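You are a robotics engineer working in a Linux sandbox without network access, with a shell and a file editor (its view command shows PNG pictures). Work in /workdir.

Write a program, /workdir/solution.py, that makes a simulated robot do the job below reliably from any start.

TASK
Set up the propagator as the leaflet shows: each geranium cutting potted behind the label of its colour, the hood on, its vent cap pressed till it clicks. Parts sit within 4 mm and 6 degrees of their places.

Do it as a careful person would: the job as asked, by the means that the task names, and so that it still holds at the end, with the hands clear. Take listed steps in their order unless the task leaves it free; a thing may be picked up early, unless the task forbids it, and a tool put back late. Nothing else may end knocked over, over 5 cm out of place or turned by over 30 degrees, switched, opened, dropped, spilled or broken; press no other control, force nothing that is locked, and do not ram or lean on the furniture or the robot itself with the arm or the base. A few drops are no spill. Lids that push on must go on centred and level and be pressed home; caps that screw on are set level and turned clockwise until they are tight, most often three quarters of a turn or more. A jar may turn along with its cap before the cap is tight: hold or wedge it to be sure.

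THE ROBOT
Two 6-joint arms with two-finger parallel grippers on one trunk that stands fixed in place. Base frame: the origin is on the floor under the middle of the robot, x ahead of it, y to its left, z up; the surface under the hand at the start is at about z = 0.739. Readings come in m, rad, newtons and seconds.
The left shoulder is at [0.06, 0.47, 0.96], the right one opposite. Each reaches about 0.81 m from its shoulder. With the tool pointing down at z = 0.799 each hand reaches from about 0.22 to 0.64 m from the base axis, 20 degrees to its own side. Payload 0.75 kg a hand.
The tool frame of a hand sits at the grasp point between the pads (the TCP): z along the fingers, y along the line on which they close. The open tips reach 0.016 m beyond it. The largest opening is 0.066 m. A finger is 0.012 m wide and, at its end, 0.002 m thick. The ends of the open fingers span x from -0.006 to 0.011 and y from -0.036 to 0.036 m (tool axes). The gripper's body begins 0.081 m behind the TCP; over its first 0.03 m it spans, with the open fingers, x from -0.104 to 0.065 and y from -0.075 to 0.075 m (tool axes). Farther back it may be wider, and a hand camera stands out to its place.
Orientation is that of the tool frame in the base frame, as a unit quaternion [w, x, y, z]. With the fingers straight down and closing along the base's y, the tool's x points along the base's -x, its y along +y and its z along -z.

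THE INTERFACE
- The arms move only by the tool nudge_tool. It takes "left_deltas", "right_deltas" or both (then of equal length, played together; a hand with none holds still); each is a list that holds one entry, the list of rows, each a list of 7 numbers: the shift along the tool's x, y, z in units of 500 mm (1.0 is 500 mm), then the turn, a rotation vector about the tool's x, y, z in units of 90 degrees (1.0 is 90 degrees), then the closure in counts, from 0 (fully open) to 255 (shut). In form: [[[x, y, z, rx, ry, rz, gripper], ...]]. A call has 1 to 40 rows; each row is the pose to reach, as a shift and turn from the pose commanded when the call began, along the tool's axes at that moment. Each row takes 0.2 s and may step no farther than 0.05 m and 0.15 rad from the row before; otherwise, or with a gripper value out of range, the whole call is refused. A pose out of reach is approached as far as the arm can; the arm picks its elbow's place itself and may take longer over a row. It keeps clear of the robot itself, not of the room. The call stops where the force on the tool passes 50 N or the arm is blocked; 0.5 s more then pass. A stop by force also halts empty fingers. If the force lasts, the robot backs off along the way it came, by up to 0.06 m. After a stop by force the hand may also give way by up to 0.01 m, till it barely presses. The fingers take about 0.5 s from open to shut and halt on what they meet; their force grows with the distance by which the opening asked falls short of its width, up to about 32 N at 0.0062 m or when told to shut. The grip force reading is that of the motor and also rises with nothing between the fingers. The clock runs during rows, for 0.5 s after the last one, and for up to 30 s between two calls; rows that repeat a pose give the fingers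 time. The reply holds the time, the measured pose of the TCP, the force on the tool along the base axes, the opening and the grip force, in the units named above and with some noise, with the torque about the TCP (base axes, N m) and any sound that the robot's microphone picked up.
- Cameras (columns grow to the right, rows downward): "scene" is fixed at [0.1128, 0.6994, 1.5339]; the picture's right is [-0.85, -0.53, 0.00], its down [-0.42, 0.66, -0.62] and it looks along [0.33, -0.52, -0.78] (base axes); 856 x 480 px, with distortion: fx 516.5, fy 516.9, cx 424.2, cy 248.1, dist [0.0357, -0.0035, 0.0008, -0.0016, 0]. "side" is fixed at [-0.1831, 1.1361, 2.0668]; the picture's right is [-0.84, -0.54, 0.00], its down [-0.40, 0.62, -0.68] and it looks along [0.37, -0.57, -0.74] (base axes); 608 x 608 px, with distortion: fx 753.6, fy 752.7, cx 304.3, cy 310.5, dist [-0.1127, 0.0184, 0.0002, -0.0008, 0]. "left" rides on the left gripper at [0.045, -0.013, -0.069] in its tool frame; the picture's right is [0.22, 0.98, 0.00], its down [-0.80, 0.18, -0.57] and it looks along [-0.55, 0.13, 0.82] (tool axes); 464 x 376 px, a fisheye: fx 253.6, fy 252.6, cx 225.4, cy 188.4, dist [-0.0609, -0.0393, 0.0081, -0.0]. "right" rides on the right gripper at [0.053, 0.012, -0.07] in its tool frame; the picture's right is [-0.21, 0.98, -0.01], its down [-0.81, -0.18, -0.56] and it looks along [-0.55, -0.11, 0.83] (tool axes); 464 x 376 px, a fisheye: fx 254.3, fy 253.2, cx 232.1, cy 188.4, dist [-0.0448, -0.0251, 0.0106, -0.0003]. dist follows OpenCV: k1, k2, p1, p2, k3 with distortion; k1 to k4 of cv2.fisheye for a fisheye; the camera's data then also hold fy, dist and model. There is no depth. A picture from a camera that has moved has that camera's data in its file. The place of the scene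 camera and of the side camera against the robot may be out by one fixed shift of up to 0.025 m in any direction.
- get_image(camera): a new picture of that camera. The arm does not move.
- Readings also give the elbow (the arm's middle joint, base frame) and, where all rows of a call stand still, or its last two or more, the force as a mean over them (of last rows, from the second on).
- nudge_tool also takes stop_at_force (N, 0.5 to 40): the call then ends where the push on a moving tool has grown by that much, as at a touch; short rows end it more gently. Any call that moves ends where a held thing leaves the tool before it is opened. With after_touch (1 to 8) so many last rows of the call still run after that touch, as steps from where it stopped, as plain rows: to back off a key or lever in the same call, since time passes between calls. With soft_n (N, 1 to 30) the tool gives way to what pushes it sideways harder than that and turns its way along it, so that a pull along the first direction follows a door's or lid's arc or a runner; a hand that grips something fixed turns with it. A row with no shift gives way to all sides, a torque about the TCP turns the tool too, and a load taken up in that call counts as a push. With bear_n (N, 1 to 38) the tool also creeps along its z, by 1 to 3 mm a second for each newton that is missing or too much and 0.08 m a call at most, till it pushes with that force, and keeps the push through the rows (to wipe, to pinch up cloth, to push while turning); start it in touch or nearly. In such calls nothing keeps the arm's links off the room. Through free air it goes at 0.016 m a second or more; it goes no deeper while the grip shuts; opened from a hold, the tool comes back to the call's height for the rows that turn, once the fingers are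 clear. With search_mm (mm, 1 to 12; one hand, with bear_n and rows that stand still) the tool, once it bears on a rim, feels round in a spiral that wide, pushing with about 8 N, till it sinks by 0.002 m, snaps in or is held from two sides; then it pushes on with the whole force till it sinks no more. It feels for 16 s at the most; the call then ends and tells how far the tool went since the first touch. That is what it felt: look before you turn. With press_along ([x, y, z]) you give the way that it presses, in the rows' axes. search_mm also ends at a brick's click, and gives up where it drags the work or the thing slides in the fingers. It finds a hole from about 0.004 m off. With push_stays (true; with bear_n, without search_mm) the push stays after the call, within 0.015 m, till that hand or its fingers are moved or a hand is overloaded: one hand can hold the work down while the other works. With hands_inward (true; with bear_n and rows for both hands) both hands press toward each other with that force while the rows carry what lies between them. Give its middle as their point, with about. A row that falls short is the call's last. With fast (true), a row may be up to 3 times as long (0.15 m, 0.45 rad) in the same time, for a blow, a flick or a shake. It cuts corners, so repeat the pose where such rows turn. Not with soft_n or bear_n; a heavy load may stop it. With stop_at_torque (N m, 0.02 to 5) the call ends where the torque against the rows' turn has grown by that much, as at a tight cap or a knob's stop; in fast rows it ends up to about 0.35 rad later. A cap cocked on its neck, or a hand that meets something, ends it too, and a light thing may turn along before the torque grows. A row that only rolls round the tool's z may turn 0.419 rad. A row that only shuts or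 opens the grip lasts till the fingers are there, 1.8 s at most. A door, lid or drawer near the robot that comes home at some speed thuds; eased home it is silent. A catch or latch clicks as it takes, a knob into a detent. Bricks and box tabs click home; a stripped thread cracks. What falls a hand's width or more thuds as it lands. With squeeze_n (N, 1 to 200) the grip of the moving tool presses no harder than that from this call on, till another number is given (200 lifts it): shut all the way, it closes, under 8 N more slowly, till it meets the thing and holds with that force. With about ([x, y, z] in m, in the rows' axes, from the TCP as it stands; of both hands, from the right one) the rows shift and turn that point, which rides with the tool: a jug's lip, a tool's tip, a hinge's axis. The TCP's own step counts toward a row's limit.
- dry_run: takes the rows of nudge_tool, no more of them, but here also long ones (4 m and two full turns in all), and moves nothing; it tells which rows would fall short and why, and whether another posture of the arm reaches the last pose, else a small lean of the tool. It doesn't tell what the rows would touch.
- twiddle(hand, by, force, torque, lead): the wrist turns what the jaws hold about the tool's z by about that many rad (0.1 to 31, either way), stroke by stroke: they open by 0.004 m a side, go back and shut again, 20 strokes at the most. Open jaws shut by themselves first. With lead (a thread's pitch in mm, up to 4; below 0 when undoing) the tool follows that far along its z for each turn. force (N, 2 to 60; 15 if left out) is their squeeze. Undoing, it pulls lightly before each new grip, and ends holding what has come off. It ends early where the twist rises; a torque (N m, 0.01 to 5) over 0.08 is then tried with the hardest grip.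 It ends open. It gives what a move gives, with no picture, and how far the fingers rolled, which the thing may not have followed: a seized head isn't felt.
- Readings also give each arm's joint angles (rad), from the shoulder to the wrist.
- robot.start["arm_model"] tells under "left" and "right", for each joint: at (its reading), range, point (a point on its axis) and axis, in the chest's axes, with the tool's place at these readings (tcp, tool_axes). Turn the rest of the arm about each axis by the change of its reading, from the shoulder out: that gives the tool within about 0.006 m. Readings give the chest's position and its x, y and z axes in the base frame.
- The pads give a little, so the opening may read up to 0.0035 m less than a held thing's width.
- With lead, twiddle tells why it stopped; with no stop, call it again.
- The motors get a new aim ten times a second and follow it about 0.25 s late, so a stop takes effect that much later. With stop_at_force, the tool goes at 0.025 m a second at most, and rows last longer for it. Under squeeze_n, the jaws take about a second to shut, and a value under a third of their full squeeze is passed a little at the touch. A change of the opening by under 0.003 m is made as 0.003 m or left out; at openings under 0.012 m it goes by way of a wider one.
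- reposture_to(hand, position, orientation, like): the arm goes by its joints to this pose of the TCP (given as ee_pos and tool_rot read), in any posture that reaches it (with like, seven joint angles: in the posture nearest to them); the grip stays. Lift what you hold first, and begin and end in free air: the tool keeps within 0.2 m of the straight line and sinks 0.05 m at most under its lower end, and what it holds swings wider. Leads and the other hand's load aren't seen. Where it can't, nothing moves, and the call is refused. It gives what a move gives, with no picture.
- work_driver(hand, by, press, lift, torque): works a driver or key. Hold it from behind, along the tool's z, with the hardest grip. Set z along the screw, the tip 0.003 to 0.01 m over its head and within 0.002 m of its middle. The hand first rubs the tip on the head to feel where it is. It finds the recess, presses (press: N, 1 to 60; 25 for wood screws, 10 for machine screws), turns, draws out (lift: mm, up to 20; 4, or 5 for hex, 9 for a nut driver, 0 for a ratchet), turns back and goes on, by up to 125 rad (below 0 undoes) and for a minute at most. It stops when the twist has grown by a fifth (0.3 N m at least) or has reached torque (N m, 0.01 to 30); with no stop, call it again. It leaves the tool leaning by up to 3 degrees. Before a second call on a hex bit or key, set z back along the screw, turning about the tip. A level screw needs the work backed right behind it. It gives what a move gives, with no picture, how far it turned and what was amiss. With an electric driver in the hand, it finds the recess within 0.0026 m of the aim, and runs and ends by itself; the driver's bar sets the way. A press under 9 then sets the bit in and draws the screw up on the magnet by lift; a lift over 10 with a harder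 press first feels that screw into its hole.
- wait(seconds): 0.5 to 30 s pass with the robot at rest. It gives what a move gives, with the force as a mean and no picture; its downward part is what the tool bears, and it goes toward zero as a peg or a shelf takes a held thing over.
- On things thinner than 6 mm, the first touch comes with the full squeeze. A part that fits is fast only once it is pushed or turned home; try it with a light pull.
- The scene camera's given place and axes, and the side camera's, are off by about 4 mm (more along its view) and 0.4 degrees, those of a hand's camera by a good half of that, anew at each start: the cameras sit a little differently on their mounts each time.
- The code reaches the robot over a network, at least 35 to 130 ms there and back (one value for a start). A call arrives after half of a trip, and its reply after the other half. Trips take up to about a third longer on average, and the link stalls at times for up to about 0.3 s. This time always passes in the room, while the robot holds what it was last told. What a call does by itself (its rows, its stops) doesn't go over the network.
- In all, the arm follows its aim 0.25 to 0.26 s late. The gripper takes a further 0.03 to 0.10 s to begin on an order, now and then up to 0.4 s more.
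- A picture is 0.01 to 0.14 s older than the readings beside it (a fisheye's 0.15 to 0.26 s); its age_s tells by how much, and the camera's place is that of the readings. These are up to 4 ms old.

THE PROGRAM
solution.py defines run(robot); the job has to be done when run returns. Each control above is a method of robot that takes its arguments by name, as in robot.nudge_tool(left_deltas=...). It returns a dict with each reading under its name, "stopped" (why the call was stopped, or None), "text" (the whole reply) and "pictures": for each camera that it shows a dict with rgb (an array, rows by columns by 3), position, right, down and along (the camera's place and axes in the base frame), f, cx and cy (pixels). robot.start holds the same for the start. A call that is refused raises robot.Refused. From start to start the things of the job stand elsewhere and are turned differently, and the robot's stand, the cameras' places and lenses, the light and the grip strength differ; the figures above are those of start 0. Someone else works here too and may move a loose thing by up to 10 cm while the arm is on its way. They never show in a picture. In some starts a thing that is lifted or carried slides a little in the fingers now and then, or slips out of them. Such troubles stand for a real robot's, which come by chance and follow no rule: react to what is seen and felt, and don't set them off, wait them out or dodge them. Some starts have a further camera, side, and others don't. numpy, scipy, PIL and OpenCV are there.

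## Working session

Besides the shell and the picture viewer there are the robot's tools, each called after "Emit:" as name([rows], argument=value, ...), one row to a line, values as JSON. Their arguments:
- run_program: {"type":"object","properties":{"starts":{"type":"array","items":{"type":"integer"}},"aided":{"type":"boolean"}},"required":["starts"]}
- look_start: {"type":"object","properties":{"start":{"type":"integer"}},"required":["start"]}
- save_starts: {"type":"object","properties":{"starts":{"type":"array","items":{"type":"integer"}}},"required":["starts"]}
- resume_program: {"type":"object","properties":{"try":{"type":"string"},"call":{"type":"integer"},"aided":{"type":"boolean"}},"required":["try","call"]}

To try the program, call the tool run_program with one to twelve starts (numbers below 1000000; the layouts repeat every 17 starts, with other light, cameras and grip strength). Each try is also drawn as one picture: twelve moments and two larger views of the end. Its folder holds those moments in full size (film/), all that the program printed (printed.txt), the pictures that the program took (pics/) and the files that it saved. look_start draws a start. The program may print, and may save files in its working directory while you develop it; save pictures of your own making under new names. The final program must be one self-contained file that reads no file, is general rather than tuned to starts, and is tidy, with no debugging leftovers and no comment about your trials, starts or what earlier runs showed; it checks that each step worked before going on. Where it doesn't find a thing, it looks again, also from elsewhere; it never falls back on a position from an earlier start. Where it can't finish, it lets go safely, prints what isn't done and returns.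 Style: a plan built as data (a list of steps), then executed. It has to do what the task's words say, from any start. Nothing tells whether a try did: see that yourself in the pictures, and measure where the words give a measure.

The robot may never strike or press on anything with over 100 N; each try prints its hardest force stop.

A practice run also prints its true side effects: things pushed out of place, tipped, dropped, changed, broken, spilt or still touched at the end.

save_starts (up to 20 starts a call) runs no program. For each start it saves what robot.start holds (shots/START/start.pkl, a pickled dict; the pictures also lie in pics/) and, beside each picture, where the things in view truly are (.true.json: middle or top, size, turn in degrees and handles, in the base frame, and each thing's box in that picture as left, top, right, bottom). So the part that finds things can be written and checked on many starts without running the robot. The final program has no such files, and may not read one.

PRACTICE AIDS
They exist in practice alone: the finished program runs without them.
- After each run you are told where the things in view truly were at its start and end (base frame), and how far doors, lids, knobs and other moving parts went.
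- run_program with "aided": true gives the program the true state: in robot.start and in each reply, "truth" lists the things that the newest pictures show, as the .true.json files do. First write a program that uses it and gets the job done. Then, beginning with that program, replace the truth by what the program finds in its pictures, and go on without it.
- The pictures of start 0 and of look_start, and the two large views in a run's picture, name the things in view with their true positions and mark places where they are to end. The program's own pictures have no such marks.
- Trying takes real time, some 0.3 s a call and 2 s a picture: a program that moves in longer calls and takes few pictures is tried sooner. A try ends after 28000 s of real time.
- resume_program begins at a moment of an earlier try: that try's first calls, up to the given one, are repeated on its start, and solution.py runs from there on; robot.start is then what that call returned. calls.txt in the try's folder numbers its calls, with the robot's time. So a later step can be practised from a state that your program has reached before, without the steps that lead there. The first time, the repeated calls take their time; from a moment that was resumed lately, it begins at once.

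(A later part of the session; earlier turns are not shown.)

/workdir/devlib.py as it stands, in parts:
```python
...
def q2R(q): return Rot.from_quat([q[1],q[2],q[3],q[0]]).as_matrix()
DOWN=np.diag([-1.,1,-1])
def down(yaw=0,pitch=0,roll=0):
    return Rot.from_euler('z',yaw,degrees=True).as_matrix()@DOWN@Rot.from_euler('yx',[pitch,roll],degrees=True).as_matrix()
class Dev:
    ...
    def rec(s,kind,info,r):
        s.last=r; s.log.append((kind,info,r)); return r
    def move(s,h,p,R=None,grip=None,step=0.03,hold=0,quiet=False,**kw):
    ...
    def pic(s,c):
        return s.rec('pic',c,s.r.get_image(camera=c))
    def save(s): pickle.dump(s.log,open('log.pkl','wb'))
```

```bash
cd /workdir; ls runs/002_start0 runs/002_start0/pics | head -30; head -c 9000 runs/002_start0/printed.txt; head -5 runs/002_start0/calls.txt | cut -c1-300
```

```text
runs/002_start0:
calls.txt
film
film.png
log.pkl
pics
printed.txt
solution.py

runs/002_start0/pics:
000_left.json
000_left.png
000_right.json
000_right.png
000_scene.json
000_scene.png
000_side.json
000_side.png
002_left.json
002_left.png
004_left.json
004_left.png
006_left.json
006_left.png
009_left.json
009_left.png
011_left.json
011_left.png
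013_left.json
013_left.png
1 left cmd [0.33 0.17 0.95] err [-0.2 -0.3  1.6] [ 0.1  0.3 -0.1] F [3.8, -4.1, 2.0] gap 0.0661 0.1 t 1.8  [] 0.9
t: 1.8
left_ee_pos: [0.3298, 0.1697, 0.9516]
left_tool_rot: [-0.003, 0.001, 1.0, 0.001]
left_ft_force: [3.8, -4.1, 2.0]
left_ft_torque: [0.17, 0.1, 0.0]
left_finger_gap: 0.0661
left_finger_force: 0.1
left_joint angles: [0.836, 0.202, 0.0, 1.674, 0.003, 1.271, 0.833]
left_elbow: [0.1402, 0.382, 1.2418]
right_ee_pos: [0.3827, -0.1671, 0.983]
right_tool_rot: [-0.006, -0.001, 1.0, -0.004]
right_ft_force: [2.0, 0.7, 1.3]
right_ft_torque: [-0.16, 0.09, -0.02]
right_finger_gap: 0.0661
right_finger_force: 0.1
right_joint angles: [0.752, 0.312, 0.0, 1.407, 0.002, 1.438, 0.75]
right_elbow: [0.1692, -0.3681, 1.227]
left joints allow a turn about the tool's z of: [3.84, -2.094]
chest position: [0.0001, -0.0, 0.9599]
chest axes: [[1.0, 0.0, 0.0], [0.0, 1.0, 0.0], [0.0, 0.0, 1.0]]
dict_keys(['stopped', 'text', 't', 'left_ee_pos', 'left_tool_rot', 'left_ft_force', 'left_ft_torque', 'left_finger_gap', 'left_finger_force', 'left_joint angles', 'left_elbow', 'right_ee_pos', 'right_tool_rot', 'right_ft_force', 'right_ft_torque', 'right_finger_gap', 'right_finger_force', 'right_joint angles', 'right_elbow', "left joints allow a turn about the tool's z of", 'chest position', 'chest axes', 'truth', 'pictures'])
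0.5833568572998047 taken
dict_keys(['stopped', 'text', 'taken', 'truth', 'pictures'])
3 left cmd [0.33 0.17 0.85] err [ 2.2 -1.1  8.2] [-0.7 -0.3  0.1] F [0.4, 0.8, 3.5] gap 0.0661 0.1 t 3.2  [] 0.7
5 left cmd [0.385 0.17  0.8  ] err [-3.4 -0.4  3.3] [-0.1  0.3 -0.2] F [-6.2, 4.3, 1.9] gap 0.0661 0.0 t 4.5  [] 0.6
7 left cmd [0.385 0.24  0.78 ] err [-3.4 -0.3 -8.5] [ 0.3  1.4 -0.2] F [5.7, -4.5, -4.6] gap 0.0661 0.1 t 5.7  [] 0.6
9 left cmd [0.4  0.17 0.9 ] err [1. 2. 1.] [-0.6 -0.4  0.1] F [-8.6, 6.7, -1.0] gap 0.0661 0.1 t 7.4  [] 0.9
11 left cmd [0.45 0.17 0.95] err [-1.4  0.1  0.2] [-0.3  0.  -0.1] F [-14.1, 7.7, -2.6] gap 0.0661 0.2 t 8.6  [] 0.6
13 left cmd [0.5  0.18 0.86] err [ -3.1   1.3 -16.4] [0.5 2.2 0.3] F [12.0, -6.4, -1.4] gap 0.0661 0.2 t 10.3  [] 0.8
15 left cmd [0.52 0.18 0.86] err [-2.5 -2.3  2. ] [-0.6  0.   0.2] F [-11.2, 8.3, 0.2] gap 0.0661 0.1 t 12.3  [] 1.0
17 left cmd [0.52 0.1  0.83] err [-0.2 -0.8  2.9] [-0.2  0.2  0.6] F [-12.6, 11.6, -0.2] gap 0.0661 0.1 t 14.4  [] 1.1
19 left cmd [0.52 0.25 0.88] err [ -1.9  -2.3 -15.8] [0.2 1.9 0.2] F [11.4, -5.3, -0.9] gap 0.0661 0.2 t 16.2  [] 0.9
21 left cmd [0.45 0.33 0.92] err [ -0.4  -3.5 -11.4] [-0.2  1.6 -0. ] F [7.7, -2.9, -1.1] gap 0.0661 0.1 t 17.7  [] 0.7
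23 left cmd [0.45 0.37 0.84] err [ 0.2 -4.3  4.7] [-0.8 -0.2 -0.5] F [2.2, -0.5, 2.9] gap 0.0661 0.1 t 20.9  [] 1.5
25 left cmd [0.35 0.42 0.9 ] err [ 0.  -2.8 -4.6] [-0.7  0.8  0. ] F [7.3, -2.3, -2.5] gap 0.0661 0.1 t 22.8  [] 0.9
27 left cmd [0.56 0.48 0.86] err [-4.8 -4.1 -0.6] [-1.1  0.2  0.1] F [-10.7, -0.3, 0.4] gap 0.0661 0.0 t 25.0  [] 1.1
29 left cmd [0.6  0.6  0.86] err [-2.1 -4.3 -4.6] [-1.2  0.2  0.3] F [-13.9, -3.9, -0.5] gap 0.0661 0.1 t 28.2  [] 1.6
31 left cmd [0.45 0.33 0.98] err [  2.1   1.3 -10.8] [-0.4  1.3 -0. ] F [7.0, -2.1, -0.5] gap 0.0661 0.2 t 31.3  [] 1.4
33 left cmd [0.66 0.1  0.92] err [-91.8 101.5  25.5] [-0.2  0.6 13.2] F [-8.1, 5.1, -1.8] gap 0.0661 0.1 t 33.4  [] 1.0
35 left cmd [0.62 0.1  0.92] err [-90.1  92.2   7.8] [ 0.8  2.1 13. ] F [16.2, -8.9, 2.0] gap 0.0661 0.2 t 36.7  [] 1.5
37 left cmd [0.5  0.25 1.  ] err [-119.6   60.9   21. ] [-0.1  1.1 13.3] F [5.3, -5.0, 2.6] gap 0.0661 0.1 t 38.7  [] 1.0
39 left cmd [0.35 0.5  1.  ] err [-168.6   21.7   24.4] [-1.1 -0.1 12.7] F [4.9, 2.3, 3.1] gap 0.0661 0.0 t 41.3  [] 1.2
42 right cmd [ 0.38 -0.08  0.92] err [-1.5 -2.5  5.7] [-0.3  0.1 -0.1] F [-6.5, -8.0, -0.4] gap 0.0661 0.1 t 42.9  [] 0.7
44 right cmd [ 0.44 -0.14  0.88] err [0.7 3.  7.6] [ 0.2 -0.5 -0.1] F [0.3, 1.7, 3.3] gap 0.0661 0.1 t 44.3  [] 0.7
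46 right cmd [ 0.58  -0.155  0.88 ] err [-19.1   2.5   1.8] [0.3 0.  0.1] F [-8.2, -5.3, -0.3] gap 0.0661 0.1 t 46.0  [] 0.8
48 right cmd [ 0.6   -0.155  0.79 ] err [-31.4   2.5  51.1] [0.2 0.2 0.1] F [-5.1, -2.0, 1.2] gap 0.0661 0.1 t 47.0  [] 0.6
50 right cmd [ 0.6   -0.155  0.92 ] err [-34.6   0.3 -78.6] [ -0.8   1.1 -38.3] F [-2.2, 0.4, -1.6] gap 0.0661 0.0 t 48.1  [] 0.5
52 right cmd [0.66 0.   0.9 ] err [ -94.6 -154.7  -58.5] [ -1.2   0.7 -83.3] F [-2.1, -1.0, -2.4] gap 0.0661 0.1 t 48.9  [] 0.4
54 right cmd [0.5  0.02 0.92] err [  65.3 -174.7  -78.5] [ -1.2   0.7 -83.3] F [-1.6, -0.6, -2.7] gap 0.0661 0.1 t 49.8  [] 0.4
56 right cmd [0.52 0.15 0.86] err [  47.6 -303.6   -7.8] [  0.    0.4 -83.3] F [-2.5, -0.2, -0.1] gap 0.0661 0.0 t 50.6  [] 0.4
58 right cmd [0.42 0.1  0.9 ] err [ 124.7 -224.8  -45.1] [ -0.8   0.7 -54.5] F [1.7, 0.5, -2.3] gap 0.0661 0.1 t 52.0  [] 0.7
60 right cmd [ 0.4 -0.2  1. ] err [-106.7  -77.5  -34.8] [  0.1   0.  -54.6] F [6.2, 4.4, -0.1] gap 0.0661 0.1 t 55.0  [] 1.5
62 left cmd [0.45 0.2  0.88] err [-110.7   53.7   29.5] [-0.3  0.2 13. ] F [-5.7, 4.1, 0.3] gap 0.0661 0.0 t 58.1  [] 1.5
63 left cmd [0.451 0.2   0.88 ] err [-110.1   51.7   29. ] [-0.5  0.2 13. ] F [-6.3, 4.4, -0.5] gap 0.0661 0.2 t 58.9  [] 0.4
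64 left cmd [0.452 0.2   0.88 ] err [-110.8   51.5   28.5] [-0.5  0.1 13. ] F [-4.4, 2.9, 1.3] gap 0.0661 0.0 t 59.6  [] 0.4
65 left cmd [0.453 0.2   0.88 ] err [-110.8   51.9   28.1] [-0.5  0.2 13. ] F [-5.9, 3.4, -2.1] gap 0.0661 0.1 t 60.4  [] 0.4
66 left cmd [0.454 0.2   0.88 ] err [-110.8   52.3   27.8] [-0.5  0.2 13. ] F [-6.1, 3.6, 0.3] gap 0.0661 0.1 t 61.2  [] 0.6
67 left cmd [0.455 0.2   0.88 ] err [-110.6   51.8   27.6] [-0.5  0.2 13. ] F [-5.2, 4.0, 0.0] gap 0.0661 0.1 t 62.0  [] 0.4
68 left cmd [0.454 0.2   0.88 ] err [-109.5   51.9   27.6] [-0.5  0.2 13. ] F [-3.6, 2.9, -1.6] gap 0.0661 0.1 t 62.7  [] 0.4
69 left cmd [0.453 0.2   0.88 ] err [-108.5   51.8   27.6] [-0.5  0.2 13. ] F [-2.9, 2.2, -0.2] gap 0.0661 0.0 t 63.5  [] 0.4
70 left cmd [0.452 0.2   0.88 ] err [-107.5   51.8   27.6] [-0.5  0.2 13. ] F [-1.8, 2.7, 0.4] gap 0.0661 0.1 t 64.3  [] 0.4
71 left cmd [0.451 0.2   0.88 ] err [-106.8   51.4   27.6] [-0.5  0.2 13. ] F [0.5, 0.2, 1.1] gap 0.0661 0.2 t 65.0  [] 0.4
72 left cmd [0.45 0.2  0.88] err [-105.9   51.3   27.6] [-0.5  0.2 13. ] F [2.9, -2.1, 1.8] gap 0.0661 0.0 t 65.8  [] 0.4
73 left cmd [0.45  0.201 0.88 ] err [-107.5   50.5   26.4] [-0.2  0.3 13. ] F [4.6, -3.5, 2.1] gap 0.0661 0.1 t 66.6  [] 0.7
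74 left cmd [0.45  0.202 0.88 ] err [-108.3   49.8   25.8] [-0.2  0.5 13. ] F [4.0, -3.4, 1.1] gap 0.0661 0.1 t 67.4  [] 0.4
75 left cmd [0.45  0.203 0.88 ] err [-108.5   49.6   25.2] [-0.1  0.5 13. ] F [3.7, -3.7, 1.9] gap 0.0661 0.0 t 68.1  [] 0.4
76 left cmd [0.45  0.204 0.88 ] err [-108.9   49.1   24.2] [-0.1  0.5 13. ] F [3.7, -4.2, 0.9] gap 0.0661 0.1 t 68.9  [] 0.4
77 left cmd [0.45  0.205 0.88 ] err [-109.2   48.6   23.8] [-0.1  0.6 13. ] F [4.4, -4.0, 0.7] gap 0.0661 0.1 t 69.7  [] 0.4
78 left cmd [0.45  0.204 0.88 ] err [-109.1   49.6   23.8] [-0.1  0.6 13. ] F [4.8, -3.4, 0.8] gap 0.0661 0.0 t 70.5  [] 0.4
79 left cmd [0.45  0.203 0.88 ] err [-109.1   50.6   23.8] [-0.1  0.6 13. ] F [2.0, -1.9, -0.1] gap 0.0661 0.1 t 71.2  [] 0.4
80 left cmd [0.45  0.202 0.88 ] err [-109.1   51.6   23.8] [-0.1  0.6 13. ] F [1.5, -0.8, -1.1] gap 0.0661 0.0 t 72.0  [] 0.7
81 left cmd [0.45  0.201 0.88 ] err [-109.2   52.4   23.7] [-0.1  0.6 13. ] F [-0.8, 0.8, -1.3] gap 0.0661 0.0 t 72.8  [] 0.4
82 left cmd [0.45 0.2  0.88] err [-109.8   52.9   23.6] [-0.1  0.6 13. ] F [-3.7, 1.8, -1.8] gap 0.0661 0.0 t 73.6  [] 0.4
83 left cmd [0.45  0.2   0.881] err [-110.    52.7   22.6] [-0.1  0.6 13. ] F [-2.0, 1.9, -1.3] gap 0.0661 0.0 t 74.3  [] 0.4
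84 left cmd [0.45  0.2   0.882] err [-109.8   52.5   21.9] [-0.1  0.6 13. ] F [-3.2, 1.0, -2.9] gap 0.0661 0.1 t 75.1  [] 0.3
85 left cmd [0.45  0.2   0.883] err [-109.3   52.3   22. ] [ 0.   0.6 13. ] F [-3.5, 2.2, -4.4] gap 0.0661 0.1 t 75.9  [] 0.4
86 left cmd [0.45  0.2   0.884] err [-109.4   52.4   21.3] [ 0.   0.7 13. ] F [-2.0, 2.6, -3.0] gap 0.0661 0.1 t 76.7  [] 0.4
87 left cmd [0.45  0.2   0.885] err [-109.8   52.4   20.6] [ 0.1  0.8 13. ] F [-2.4, 2.1, -4.8] gap 0.0661 0.0 t 77.4  [] 0.7
88 left cmd [0.45  0.2   0.884] err [-109.8   52.4   21.6] [ 0.1  0.8 13. ] F [-1.5, 0.4, -2.8] gap 0.0661 0.1 t 78.2  [] 0.4
89 left cmd [0.45  0.2   0.883] err [-109.8   52.4   22.6] [ 0.1  0.8 13. ] F [-0.4, 0.3, -1.2] gap 0.0661 0.1 t 79.0  [] 0.4
90 left cmd [0.45  0.2   0.882] err [-109.8   52.4   23.6] [ 0.1  0.8 13. ] F [0.0, 0.5, -0.1] gap 0.0661 0.1 t 79.7  [] 0.4
91 left cmd [0.45  0.2   0.881] err [-109.3   52.1   24.6] [ 0.   0.7 13. ] F [0.9, -0.4, 0.8] gap 0.0661 0.1 t 80.5  [] 0.4
92 left cmd [0.45 0.2  0.88] err [-108.5   52.1   25.8] [-0.1  0.5 13. ] F [1.8, -2.0, 1.4] gap 0.0661 0.0 t 81.3  [] 0.4
93 left cmd [0.45 0.2  0.88] err [-108.2   51.5   25.7] [-0.2  0.3 13. ] F [2.7, -1.0, 1.5] gap 0.049 0.0 t 82.7  [] 0.6
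95 left cmd [0.45 0.2  0.88] err [-108.4   51.2   25.7] [-0.2  0.3 13. ] F [0.3, 0.6, 0.4] gap 0.033 1 1.8 s nudge_tool
2 1.9 s get_image
3 3.2 s nudge_tool
4 3.3 s get_image
5 4.5 s nudge_tool
```

```bash
cd /workdir; cat > mont.py <<'E'
import sys,cv2,numpy as np,glob,os
def mont(ims,cols,out='v/a.png',scale=1,labels=None):
    g=[]
    h=max(i.shape[0] for i in ims); w=max(i.shape[1] for i in ims)
    for k,im in enumerate(ims):
        c=np.zeros((h,w,3),np.uint8); c[:im.shape[0],:im.shape[1]]=im
        if scale!=1: c=cv2.resize(c,None,fx=scale,fy=scale,interpolation=cv2.INTER_CUBIC if scale>1 else cv2.INTER_AREA)
        if labels: cv2.putText(c,str(labels[k]),(4,18),0,0.6,(0,255,255),2)
        g.append(c)
    while len(g)%cols: g.append(np.zeros_like(g[0]))
    cv2.imwrite(out,np.vstack([np.hstack(g[k:k+cols]) for k in range(0,len(g),cols)]))
if __name__=='__main__':
    run=glob.glob('runs/%03d_*'%int(sys.argv[1]))[0]; cols=int(sys.argv[2]); sc=float(sys.argv[3])
    fs=[glob.glob(f'{run}/pics/%03d_*.png'%int(a))[0] for a in sys.argv[4:]]
    mont([cv2.imread(f) for f in fs],cols,scale=sc,labels=[os.path.basename(f)[:-4] for f in fs])
E
ls runs/002_start0/pics/*.png | xargs -n1 basename | tr '\n' ' '; python3 mont.py 2 4 1 2 4 6 9 11 13 15 17 19 21 23 25 27 29 31 33
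```

```text
000_left.png 000_right.png 000_scene.png 000_side.png 002_left.png 004_left.png 006_left.png 009_left.png 011_left.png 013_left.png 015_left.png 018_left.png 020_left.png 022_left.png 025_left.png 027_left.png 030_left.png 032_left.png 035_left.png 037_left.png 040_left.png 042_left.png 045_left.png 047_left.png 048_scene.png 050_right.png 052_right.png 054_right.png 057_right.png 059_right.png 061_right.png 063_right.png 065_right.png 067_right.png 070_right.png 108_left.png 110_left.png 112_left.png 114_left.png 115_scene.png Traceback (most recent call last):
  File "/workdir/mont.py", line 14, in <module>
    fs=[glob.glob(f'{run}/pics/%03d_*.png'%int(a))[0] for a in sys.argv[4:]]
        ~~~~~~~~~~~~~~~~~~~~~~~~~~~~~~~~~~~~~~~~~~^^^
IndexError: list index out of range
```

View /workdir/v/a.png

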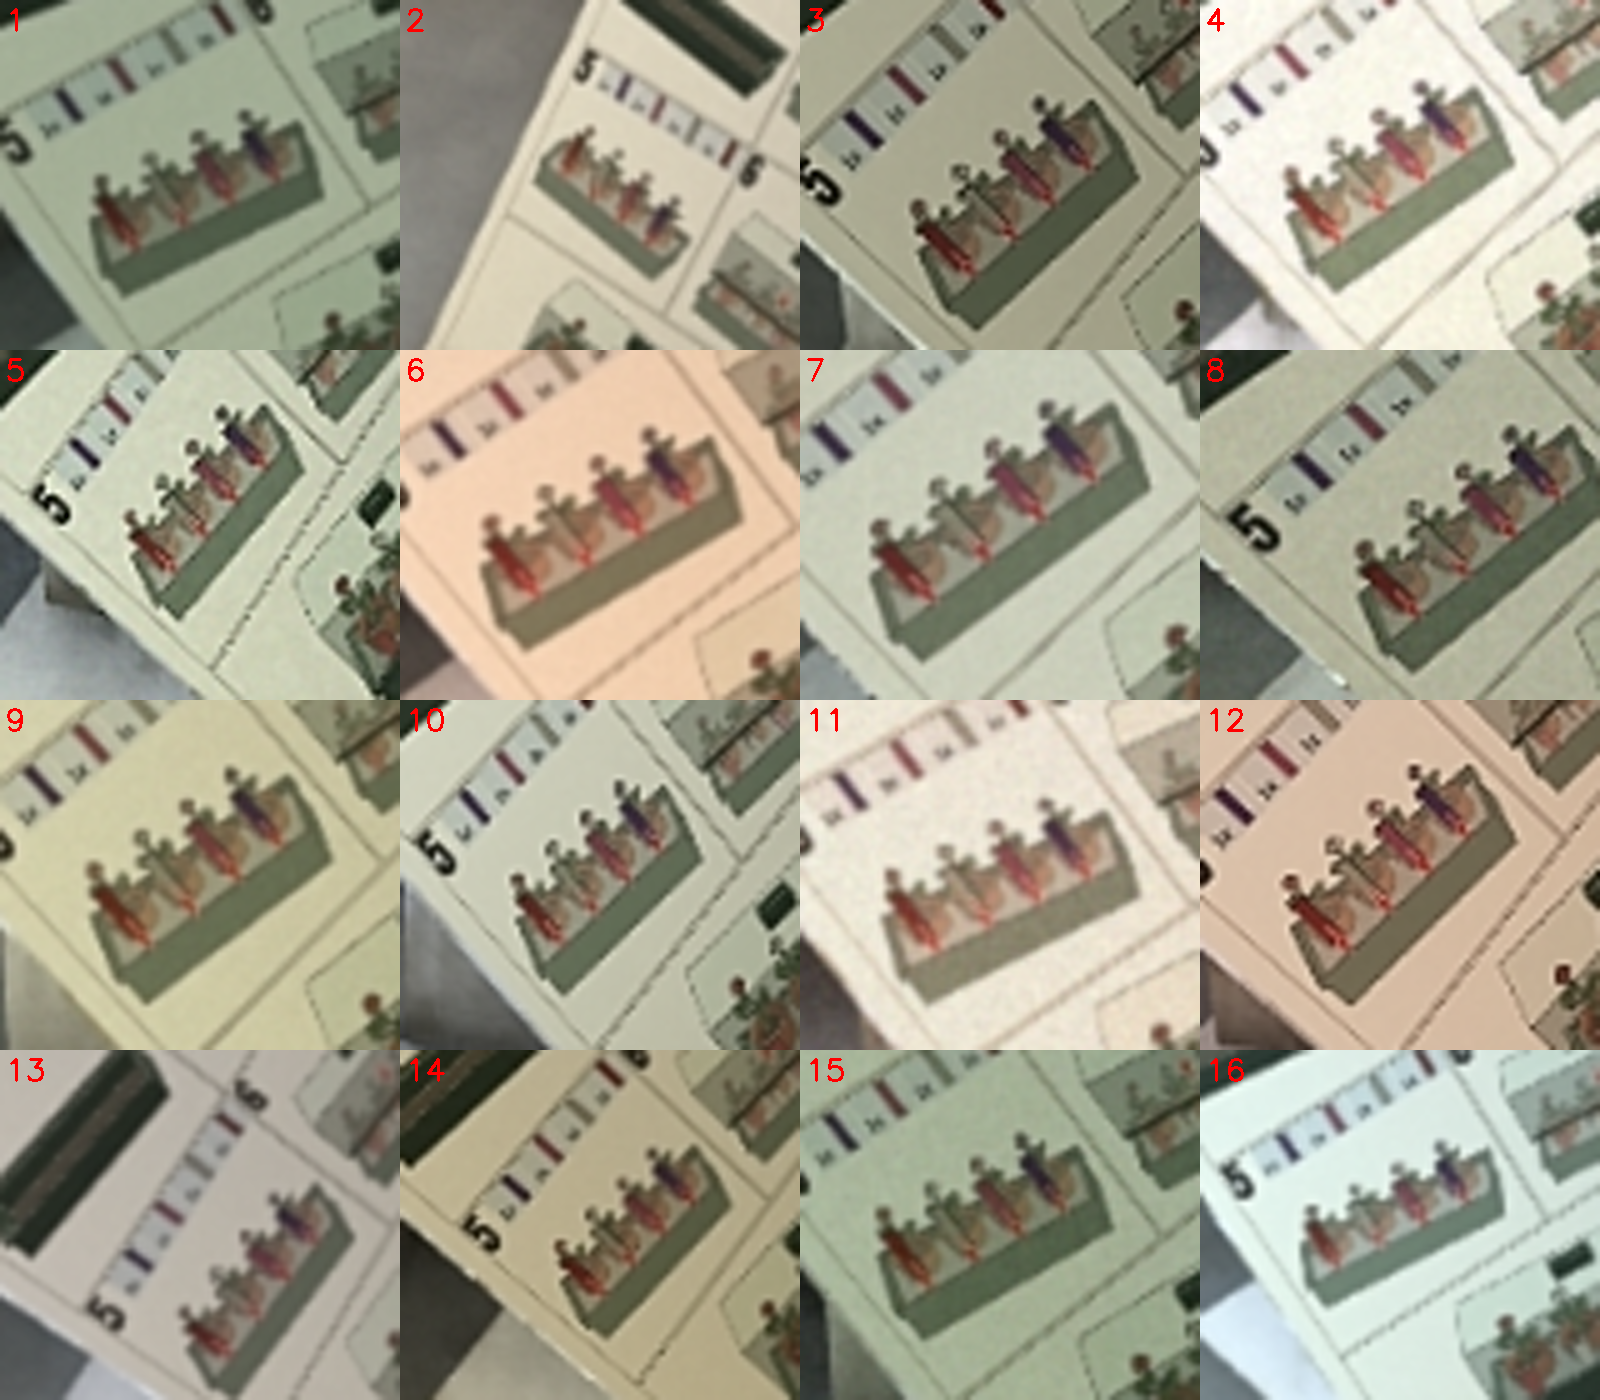

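```bash
cd /workdir; python3 mont.py 2 4 1 2 4 6 9 13 15 20 22 27 32 35 40 50 52 59 114 && sed -n 1,22p runs/002_start0/calls.txt
```

```text
1 1.8 s nudge_tool
2 1.9 s get_image
3 3.2 s nudge_tool
4 3.3 s get_image
5 4.5 s nudge_tool
6 4.5 s get_image
7 5.7 s nudge_tool
8 5.8 s get_image
9 7.4 s nudge_tool
10 7.5 s get_image
11 8.6 s nudge_tool
12 8.7 s get_image
13 10.3 s nudge_tool
14 10.3 s get_image
15 12.3 s nudge_tool
16 12.4 s get_image
17 14.4 s nudge_tool
18 14.4 s get_image
19 16.2 s nudge_tool
20 16.3 s get_image
21 17.7 s nudge_tool
22 17.7 s get_image
```

View /workdir/v/a.png

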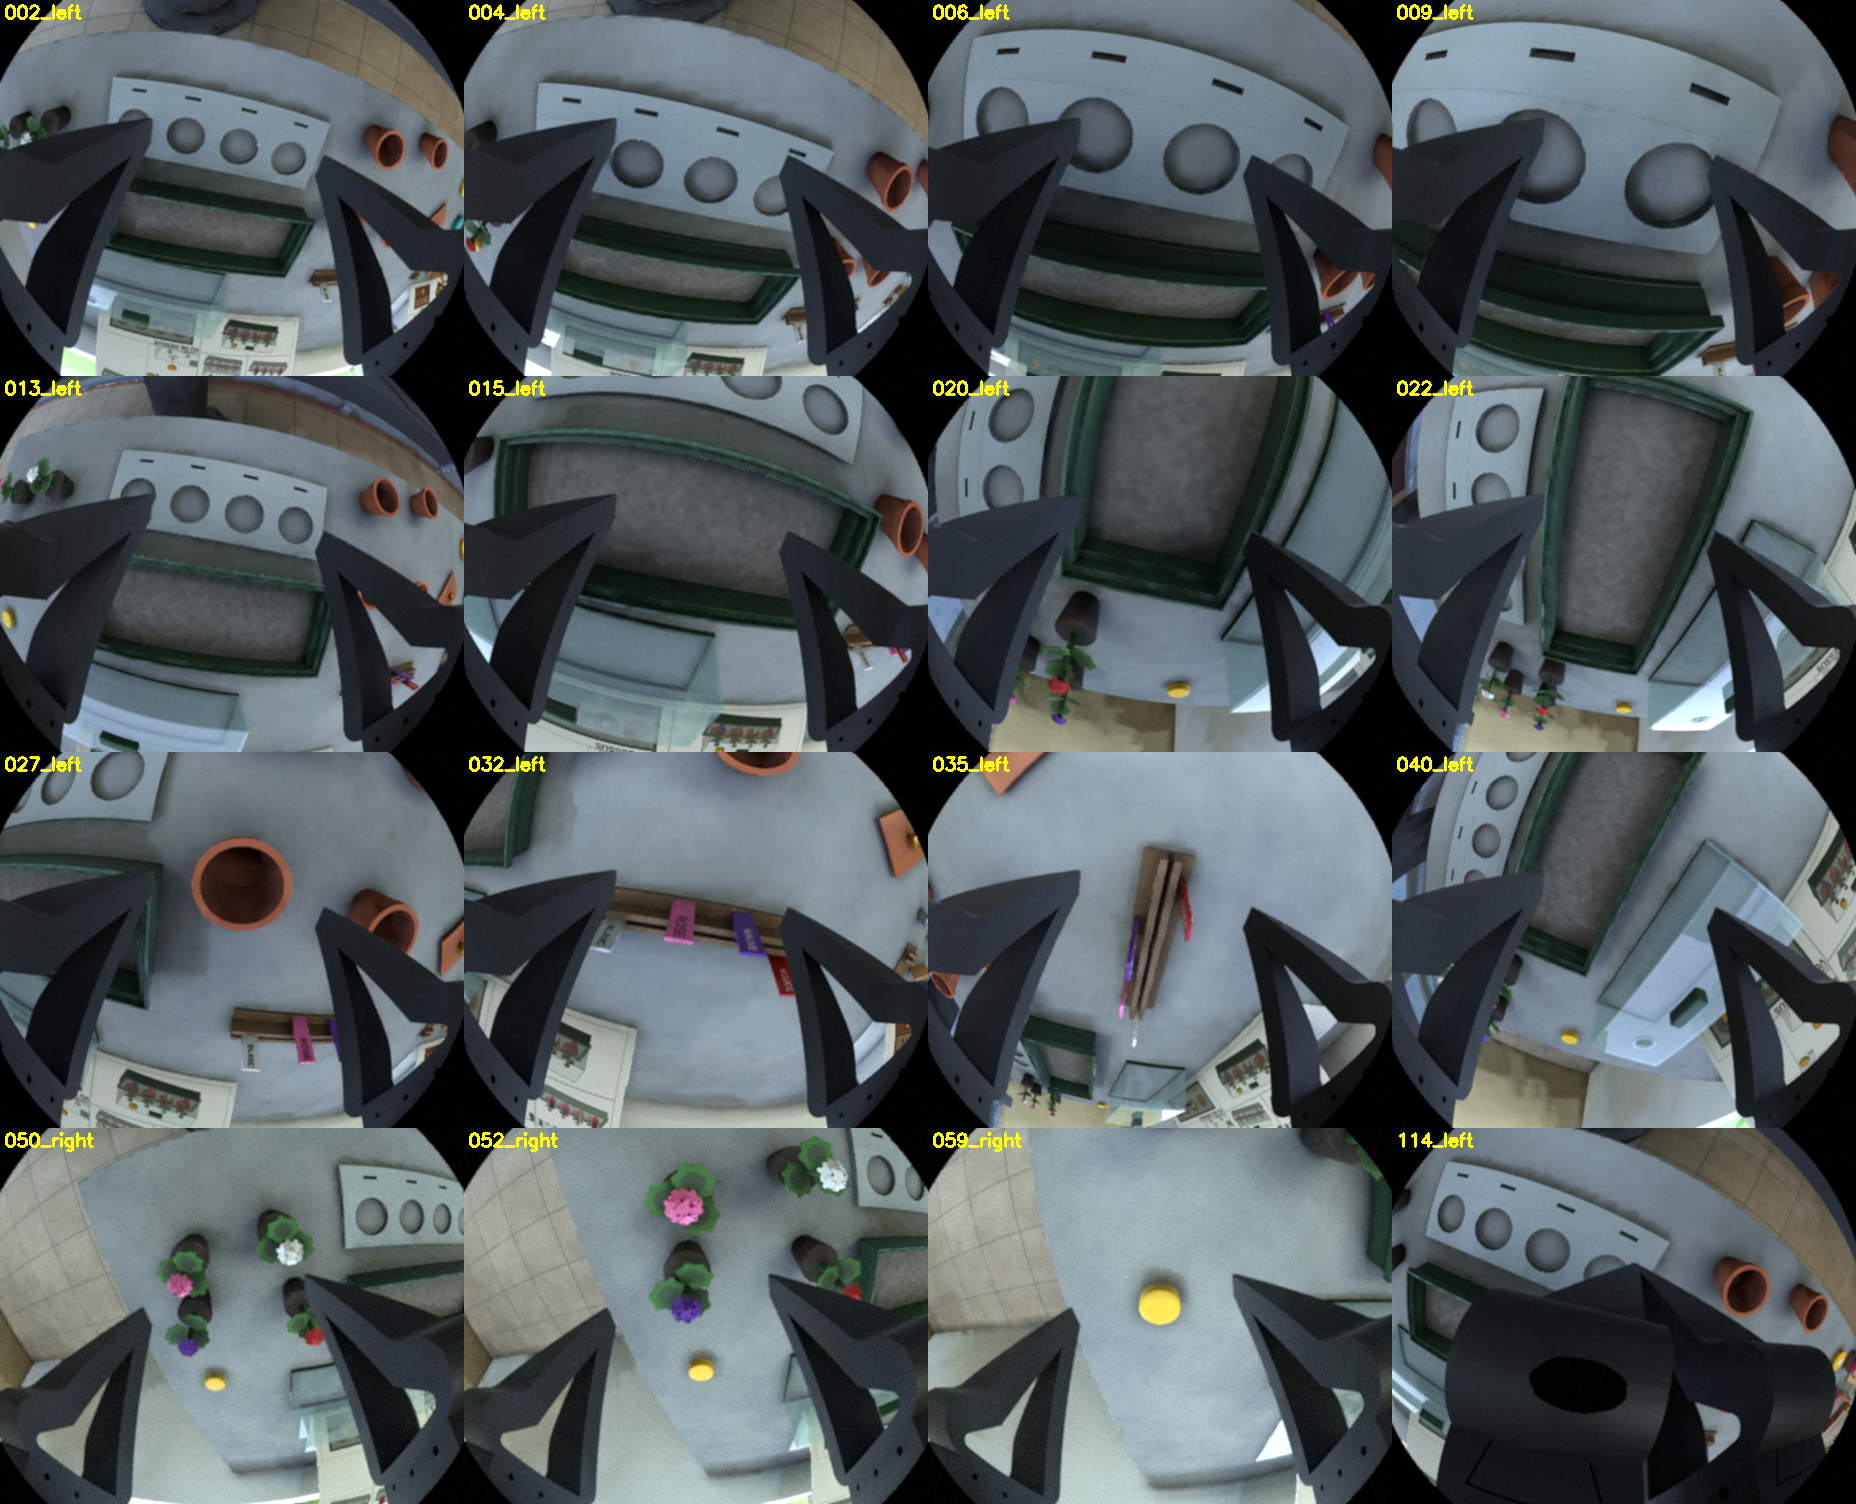

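```bash
cd /workdir; cat > kin.py <<'E'
import numpy as np
from scipy.spatial.transform import Rotation as Rot
def rz(a):
    c,s=np.cos(a),np.sin(a); return np.array([[c,-s,0],[s,c,0],[0,0,1.]])
def ry(a):
    c,s=np.cos(a),np.sin(a); return np.array([[c,0,s],[0,1.,0],[-s,0,c]])
def rx(a):
    c,s=np.cos(a),np.sin(a); return np.array([[1.,0,0],[0,c,-s],[0,s,c]])
UP=np.array([0.05955,0,0.3]); L2=0.3; L3=0.1997
SH={'left':np.array([0.06,0.47,0.96]),'right':np.array([0.06,-0.47,0.96])}
def joints(r,h):
    q=np.array(r[h+'_joint angles'])[[0,1,3,4,5,6]]
    return q*np.array([-1,1,1,-1,1,-1]) if h=='left' else q
def fk(q,h,full=False):
    R1=rz(q[0]); R2=R1@ry(q[1]); e=SH[h]+R2@UP; R3=R2@ry(q[2]); w=e+R3[:,2]*L2
    R4=R3@rz(q[3]); R5=R4@ry(q[4]); R=R5@rz(q[5]); p=w+R[:,2]*L3
    if full:
        ax=np.array([[0,0,1],R1[:,1],R1[:,1],R3[:,2],R4[:,1],R[:,2]]); pt=np.array([SH[h],SH[h],e,w,w,w])
        return p,R,np.vstack([np.cross(ax,p-pt).T,ax.T])
    return p,R
def ik(p,R,h):
    w=p-R[:,2]*L3-SH[h]; a=np.arctan2(w[1],w[0]); r=np.hypot(w[0],w[1]); d=np.hypot(r,w[2]); L1=np.linalg.norm(UP); o=np.arctan2(UP[0],UP[2])
    c=(d*d-L1*L1-L2*L2)/(2*L1*L2)
    if abs(c)>1: return None
    b=np.arccos(c); q2=np.arctan2(r,w[2])-np.arctan2(L2*np.sin(b),L1+L2*np.cos(b))-o; q3=b+o
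    M=(rz(a)@ry(q2+q3)).T@R
    return np.array([a,q2,q3,np.arctan2(M[1,2],M[0,2]),np.arccos(np.clip(M[2,2],-1,1)),np.arctan2(M[2,1],-M[2,0])])
E
python3 - <<'E'
import pickle,json,numpy as np
from kin import *
from devlib import q2R
np.set_printoptions(precision=4,suppress=True,linewidth=200)
L=pickle.load(open('runs/002_start0/log.pkl','rb'))
E=[]
for i,(k,info,r) in enumerate(L):
    if k=='move':
        h=info[0]; q=joints(r,h); p,R,J=fk(q,h,True)
        E.append(R.T@(p-r[h+'_ee_pos']))
        if i<33 or i in(42,44):
            qc=ik(info[1],info[2],h); tau=J.T@np.r_[r[h+'_ft_force'],r[h+'_ft_torque']]
            print(i,((qc-q)*1000).round(0),tau.round(2))
        if i in (33,46,48): print(q,[l for l in r['text'].split('\n') if not l.startswith(('left_','right_','chest'))])
print(np.mean(E,0),np.std(E,0))
S={}
for s in range(17):
    d=pickle.load(open(f'shots/{s}/start.pkl','rb'))
    o=[]
    for h in('left','right'):
        c=d['pictures'][h];R=q2R(d[h+'_tool_rot']); o+=[(R.T@(c['position']-d[h+'_ee_pos'])*1000).round(0),(R.T@c['along']).round(2),c['f']]
    print(s,*o,d['chest position'])
    for t in json.load(open(f'shots/{s}/pics/000_scene.true.json'))['things']+json.load(open(f'shots/{s}/pics/000_side.true.json'))['things']:
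        S.setdefault(t['name'],{})[s]=t['size']
for n in S:
    print(n,(np.mean([np.array(v)/S['propagator base'][s][0] for s,v in S[n].items()],0)*292).round(2))
E
```

```text
1 [ -2.  -1.   9.   3. -13.  -5.] [ 0.03 -0.66 -2.    0.05 -0.92 -0.  ]
3 [ -5.  15.   6.   5. -10.  -7.] [ 0.31 -1.17 -0.55  0.21  0.27  0.03]
5 [  4.  10.  -6.   9. -10.  -5.] [-0.53  0.58  2.67 -0.1   1.74  0.05]
7 [  2. -26.   9.  12.  -8. -12.] [-0.15  0.62 -1.98 -0.03 -1.3   0.02]
9 [ -7.  11. -14.   4.  14. -10.] [-0.29  0.92  3.05  0.3   1.87  0.03]
11 [  0.  12. -23.   3.  11.  -7.] [-1.2   1.27  2.73 -0.03  2.51 -0.01]
13 [ -5. -36.  10.  16. -10.  -5.] [ 0.66 -0.67 -3.45  0.16 -2.54  0.01]
15 [ 3.  8. -8.  9.  3.  3.] [ 0.54  0.99  3.47  0.2   2.52 -0.01]
17 [ -0.  -0.  11.   5. -11.  10.] [ 0.67  2.09  3.62  0.17  3.21 -0.01]
19 [  3. -38.  13.  10.  -7.  -1.] [ 0.1  -0.55 -3.28  0.04 -2.32  0.01]
21 [  2. -32.   6.  12.  -0.  -4.] [-0.03  0.25 -2.12  0.02 -1.43 -0.  ]
23 [  4.   9.   4.  16.  -6. -14.] [ 0.04 -1.2  -1.32 -0.01 -0.22 -0.01]
25 [  0. -18.   3.  17.   3. -10.] [-0.25  0.11 -2.3  -0.21 -1.65 -0.03]
27 [  1.  14. -26.  21.   9.  -6.] [-0.06  0.66  3.03 -0.05  1.92 -0.03]
29 [  0.   2. -21.  19.  11.   1.] [-0.35  1.56  3.74 -0.06  2.66  0.  ]
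31 [-12. -26.  -0.  14.   7. -14.] [ 0.13  0.05 -2.04  0.16 -1.68  0.02]
[-0.483  1.011  0.304 -0.009  1.833  0.855] ['t: 33.4', 'left hand out of reach, approached as far as the arm can: row 7 (row 7: the arm is stretched; short by 0.022 m and 0.035 rad)', "left joints allow a turn about the tool's z of: [2.094, -3.84]"]
42 [  1.  10.   2.   2. -19.  -1.] [-0.02  0.73  2.95  0.03  2.23 -0.01]
44 [ -4.   7.  15.   2. -13.  -8.] [ 0.54 -1.6  -1.17  0.2  -0.11  0.01]
[0.564 1.115 0.311 0.005 1.712 0.562] ['t: 46.0', 'right hand out of reach, approached as far as the arm can: row 5 (row 5: the arm is stretched; short by 0.019 m and 0.0 rad)', "right joints allow a turn about the tool's z of: [2.443, -3.491]"]
[0.557 1.213 0.253 0.005 1.677 0.555] ['t: 47.0', 'right hand out of reach, approached as far as the arm can: row 2 (row 2: joint 2 at its end (1 is at the shoulder); short by 0.005 m and 0.0 rad)', "right joints allow a turn about the tool's z of: [2.443, -3.491]"]
[-0.  0. -0.] [0.0002 0.0003 0.0002]
0 [ 45. -14. -69.] [-0.55  0.12  0.82] 253.6 [ 54.  12. -71.] [-0.55 -0.11  0.83] 254.3 [0.0001, -0.0, 0.9599]
1 [ 55. -16. -72.] [-0.56  0.19  0.8 ] 243.1 [ 45.  15. -69.] [-0.55 -0.12  0.83] 253.6 [0.0, 0.0, 0.9599]
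2 [ 52. -10. -70.] [-0.59  0.2   0.78] 246.7 [ 54.  20. -73.] [-0.57 -0.1   0.81] 253.2 [-0.0001, 0.0, 0.9599]
3 [ 47. -11. -72.] [-0.57  0.11  0.82] 243.1 [ 50.  16. -73.] [-0.62 -0.23  0.75] 235.5 [0.0001, -0.0, 0.9598]
4 [ 51. -11. -73.] [-0.64  0.14  0.75] 229.8 [ 54.  11. -76.] [-0.56 -0.21  0.8 ] 242.1 [0.0, -0.0, 0.96]
5 [ 51. -13. -73.] [-0.54  0.13  0.83] 232.9 [ 49.  17. -71.] [-0.57 -0.16  0.8 ] 236.1 [0.0001, 0.0001, 0.9599]
6 [ 45. -17. -71.] [-0.52  0.2   0.83] 225.3 [ 54.   9. -74.] [-0.58 -0.16  0.8 ] 240.4 [-0.0001, 0.0001, 0.9598]
7 [ 45. -17. -70.] [-0.61  0.18  0.77] 258.1 [ 49.  18. -73.] [-0.54 -0.16  0.82] 246.0 [-0.0, -0.0, 0.9597]
8 [ 45. -12. -71.] [-0.62  0.11  0.78] 250.3 [ 46.  19. -71.] [-0.54 -0.07  0.84] 249.9 [0.0001, 0.0, 0.96]
9 [ 45. -13. -72.] [-0.59  0.15  0.79] 249.8 [ 50.  13. -75.] [-0.53 -0.19  0.83] 227.1 [-0.0002, -0.0002, 0.96]
10 [ 48. -17. -71.] [-0.65  0.1   0.75] 257.4 [ 50.  17. -72.] [-0.57 -0.12  0.81] 245.1 [0.0, -0.0, 0.9601]
11 [ 44. -12. -69.] [-0.57  0.14  0.81] 254.3 [ 52.  16. -73.] [-0.62 -0.17  0.77] 257.3 [0.0001, -0.0002, 0.9601]
12 [ 45.  -8. -69.] [-0.61  0.22  0.76] 251.3 [ 56.  11. -73.] [-0.59 -0.09  0.8 ] 245.0 [-0.0001, -0.0001, 0.9599]
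13 [ 51. -18. -71.] [-0.57  0.09  0.82] 228.6 [ 53.   8. -72.] [-0.62 -0.22  0.75] 246.4 [-0.0002, 0.0, 0.9601]
14 [ 53. -20. -71.] [-0.54  0.17  0.83] 237.9 [ 50.  18. -74.] [-0.59 -0.23  0.77] 244.2 [-0.0001, 0.0002, 0.96]
15 [ 48.  -8. -72.] [-0.51  0.11  0.85] 238.3 [ 47.  19. -72.] [-0.56 -0.13  0.82] 232.2 [-0.0002, 0.0001, 0.9601]
16 [ 44. -11. -68.] [-0.58  0.15  0.8 ] 254.7 [ 51.  14. -69.] [-0.62 -0.17  0.77] 247.5 [-0.0001, 0.0002, 0.96]
propagator base [292.   118.1   45.46]
pot grid [272.56  98.66   7.87]
clay pot [55.09 55.09 50.27]
red geranium cutting [46.81 44.69 97.66]
red plant label [17.44  3.   60.02]
white geranium cutting [47.22 45.75 97.66]
white plant label [17.44  3.   60.02]
pink geranium cutting [45.75 45.75 97.66]
pink plant label [17.44  3.   60.02]
purple geranium cutting [45.75 47.22 97.66]
purple plant label [17.44  3.   60.02]
clear hood [283.54 109.65 111.17]
vent cap [30.95 30.95 17.44]
```

```bash
cd /workdir; cat > ex2.py <<'E'
def ok(p,R,h):
    q=ik(np.array(p),R,h)
    return q is not None and q[1]<1.15 and q[2]>0.45 and abs(q[3])<1.5 and 0.4<q[4]<2.1 and abs(q[5])<2.6
def jmove(d,h,p,R,hold=2):
    q0=ik(*d.cmd[h],h); q1=ik(np.array(p),R,h); p0,R0=d.cmd[h]
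    for n in range(2,200):
        P=[fk(q0+(q1-q0)*k/n,h) for k in range(n+1)]
        P=[(np.array([a[0],a[1],max(a[2],min(p0[2],p[2]))]),b) for a,b in P]
        if max(np.linalg.norm(a[0]-b[0]) for a,b in zip(P,P[1:]))<0.045 and max(Rot.from_matrix(a[1].T@b[1]).magnitude() for a,b in zip(P,P[1:]))<0.135: break
    P=P[1:]+[P[-1]]*hold
    while P:
        C,P=P[:20],P[20:]; p0,R0=d.cmd[h]
        rows=[[*map(float,R0.T@(a-p0)/0.5),*map(float,Rot.from_matrix(R0.T@b).as_rotvec()/(np.pi/2)),d.grip[h]] for a,b in C]
        r=d.r.nudge_tool(**{h+'_deltas':[rows]}); d.cmd[h]=C[-1]
        d.rec('move',(h,*C[-1],d.grip[h],{}),r)
        x=[l for l in r['text'].split('\n') if not l.startswith(('left_','right_','chest','t:','left joints','right joints'))]
        if x: print(x)
def run(robot):
    d=Dev(robot); rng=np.random.default_rng(1)
    T={t['name']:np.array(t['centre']) for t in robot.start['truth']}
    mid=(T['pot grid']+T['propagator base'])/2
    try:
        r=robot.dry_run(left_deltas=[[[0,0,0,0,0,0,0],[-1,0,0,0,0,0,0]]]); print(r)
        for h,p in(('right',[0.3,-0.45,1.0]),('left',[0.33,0.75,1.02])):
            r=d.rec('move',(h,np.array(p),DOWN,0,{}),robot.reposture_to(hand=h,position=p,orientation=[0,0,1,0])); d.cmd[h]=(np.array(p),DOWN); print(r['text'][:900])
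        d.pic('scene'); d.pic('side')
        for h,N in(('left',36),('right',24)):
            n=0
            while n<N:
                p=np.array([rng.uniform(0.25,0.58),mid[1]+rng.uniform(-0.25,0.25),rng.uniform(0.88,0.99)])
                R=Rot.from_rotvec([rng.uniform(-0.6,0.6),rng.uniform(-0.7,0.4),0]).as_matrix()@down(rng.uniform(-150,150))
                if not ok(p,R,h): continue
                c=p+R@[0.05,0,-0.07]; a=R@[-0.5,0,0.86]; v=mid-c
                if a@v/np.linalg.norm(v)<0.92: continue
                jmove(d,h,p,R); d.pic(h); n+=1
            if h=='left':
                for p in ([0.36,0.3,0.88],[0.48,0.12,0.88]):
                    jmove(d,h,p,DOWN); q=ik(np.array(p),DOWN,h)
                    for k in [1,2,3,4,5,6,7,8,7,6,5,4,3,2,1,0,-1,-2,-3,-4,-3,-2,-1,0,1,2,3,4,5,6,7,8]:
                        d.move(h,*fk(q+k*np.array([0.002,-0.006,0.005,0.004,0.005,0.004]),h),quiet=True)
                    d.rec('wait',h,robot.wait(seconds=1)); d.rec('wait',h,robot.wait(seconds=3))
                jmove(d,h,[0.33,0.75,1.02],DOWN)
    finally: d.save()
E
cat devlib.py kin.py ex2.py > solution.py
```

```text
(no output)
```

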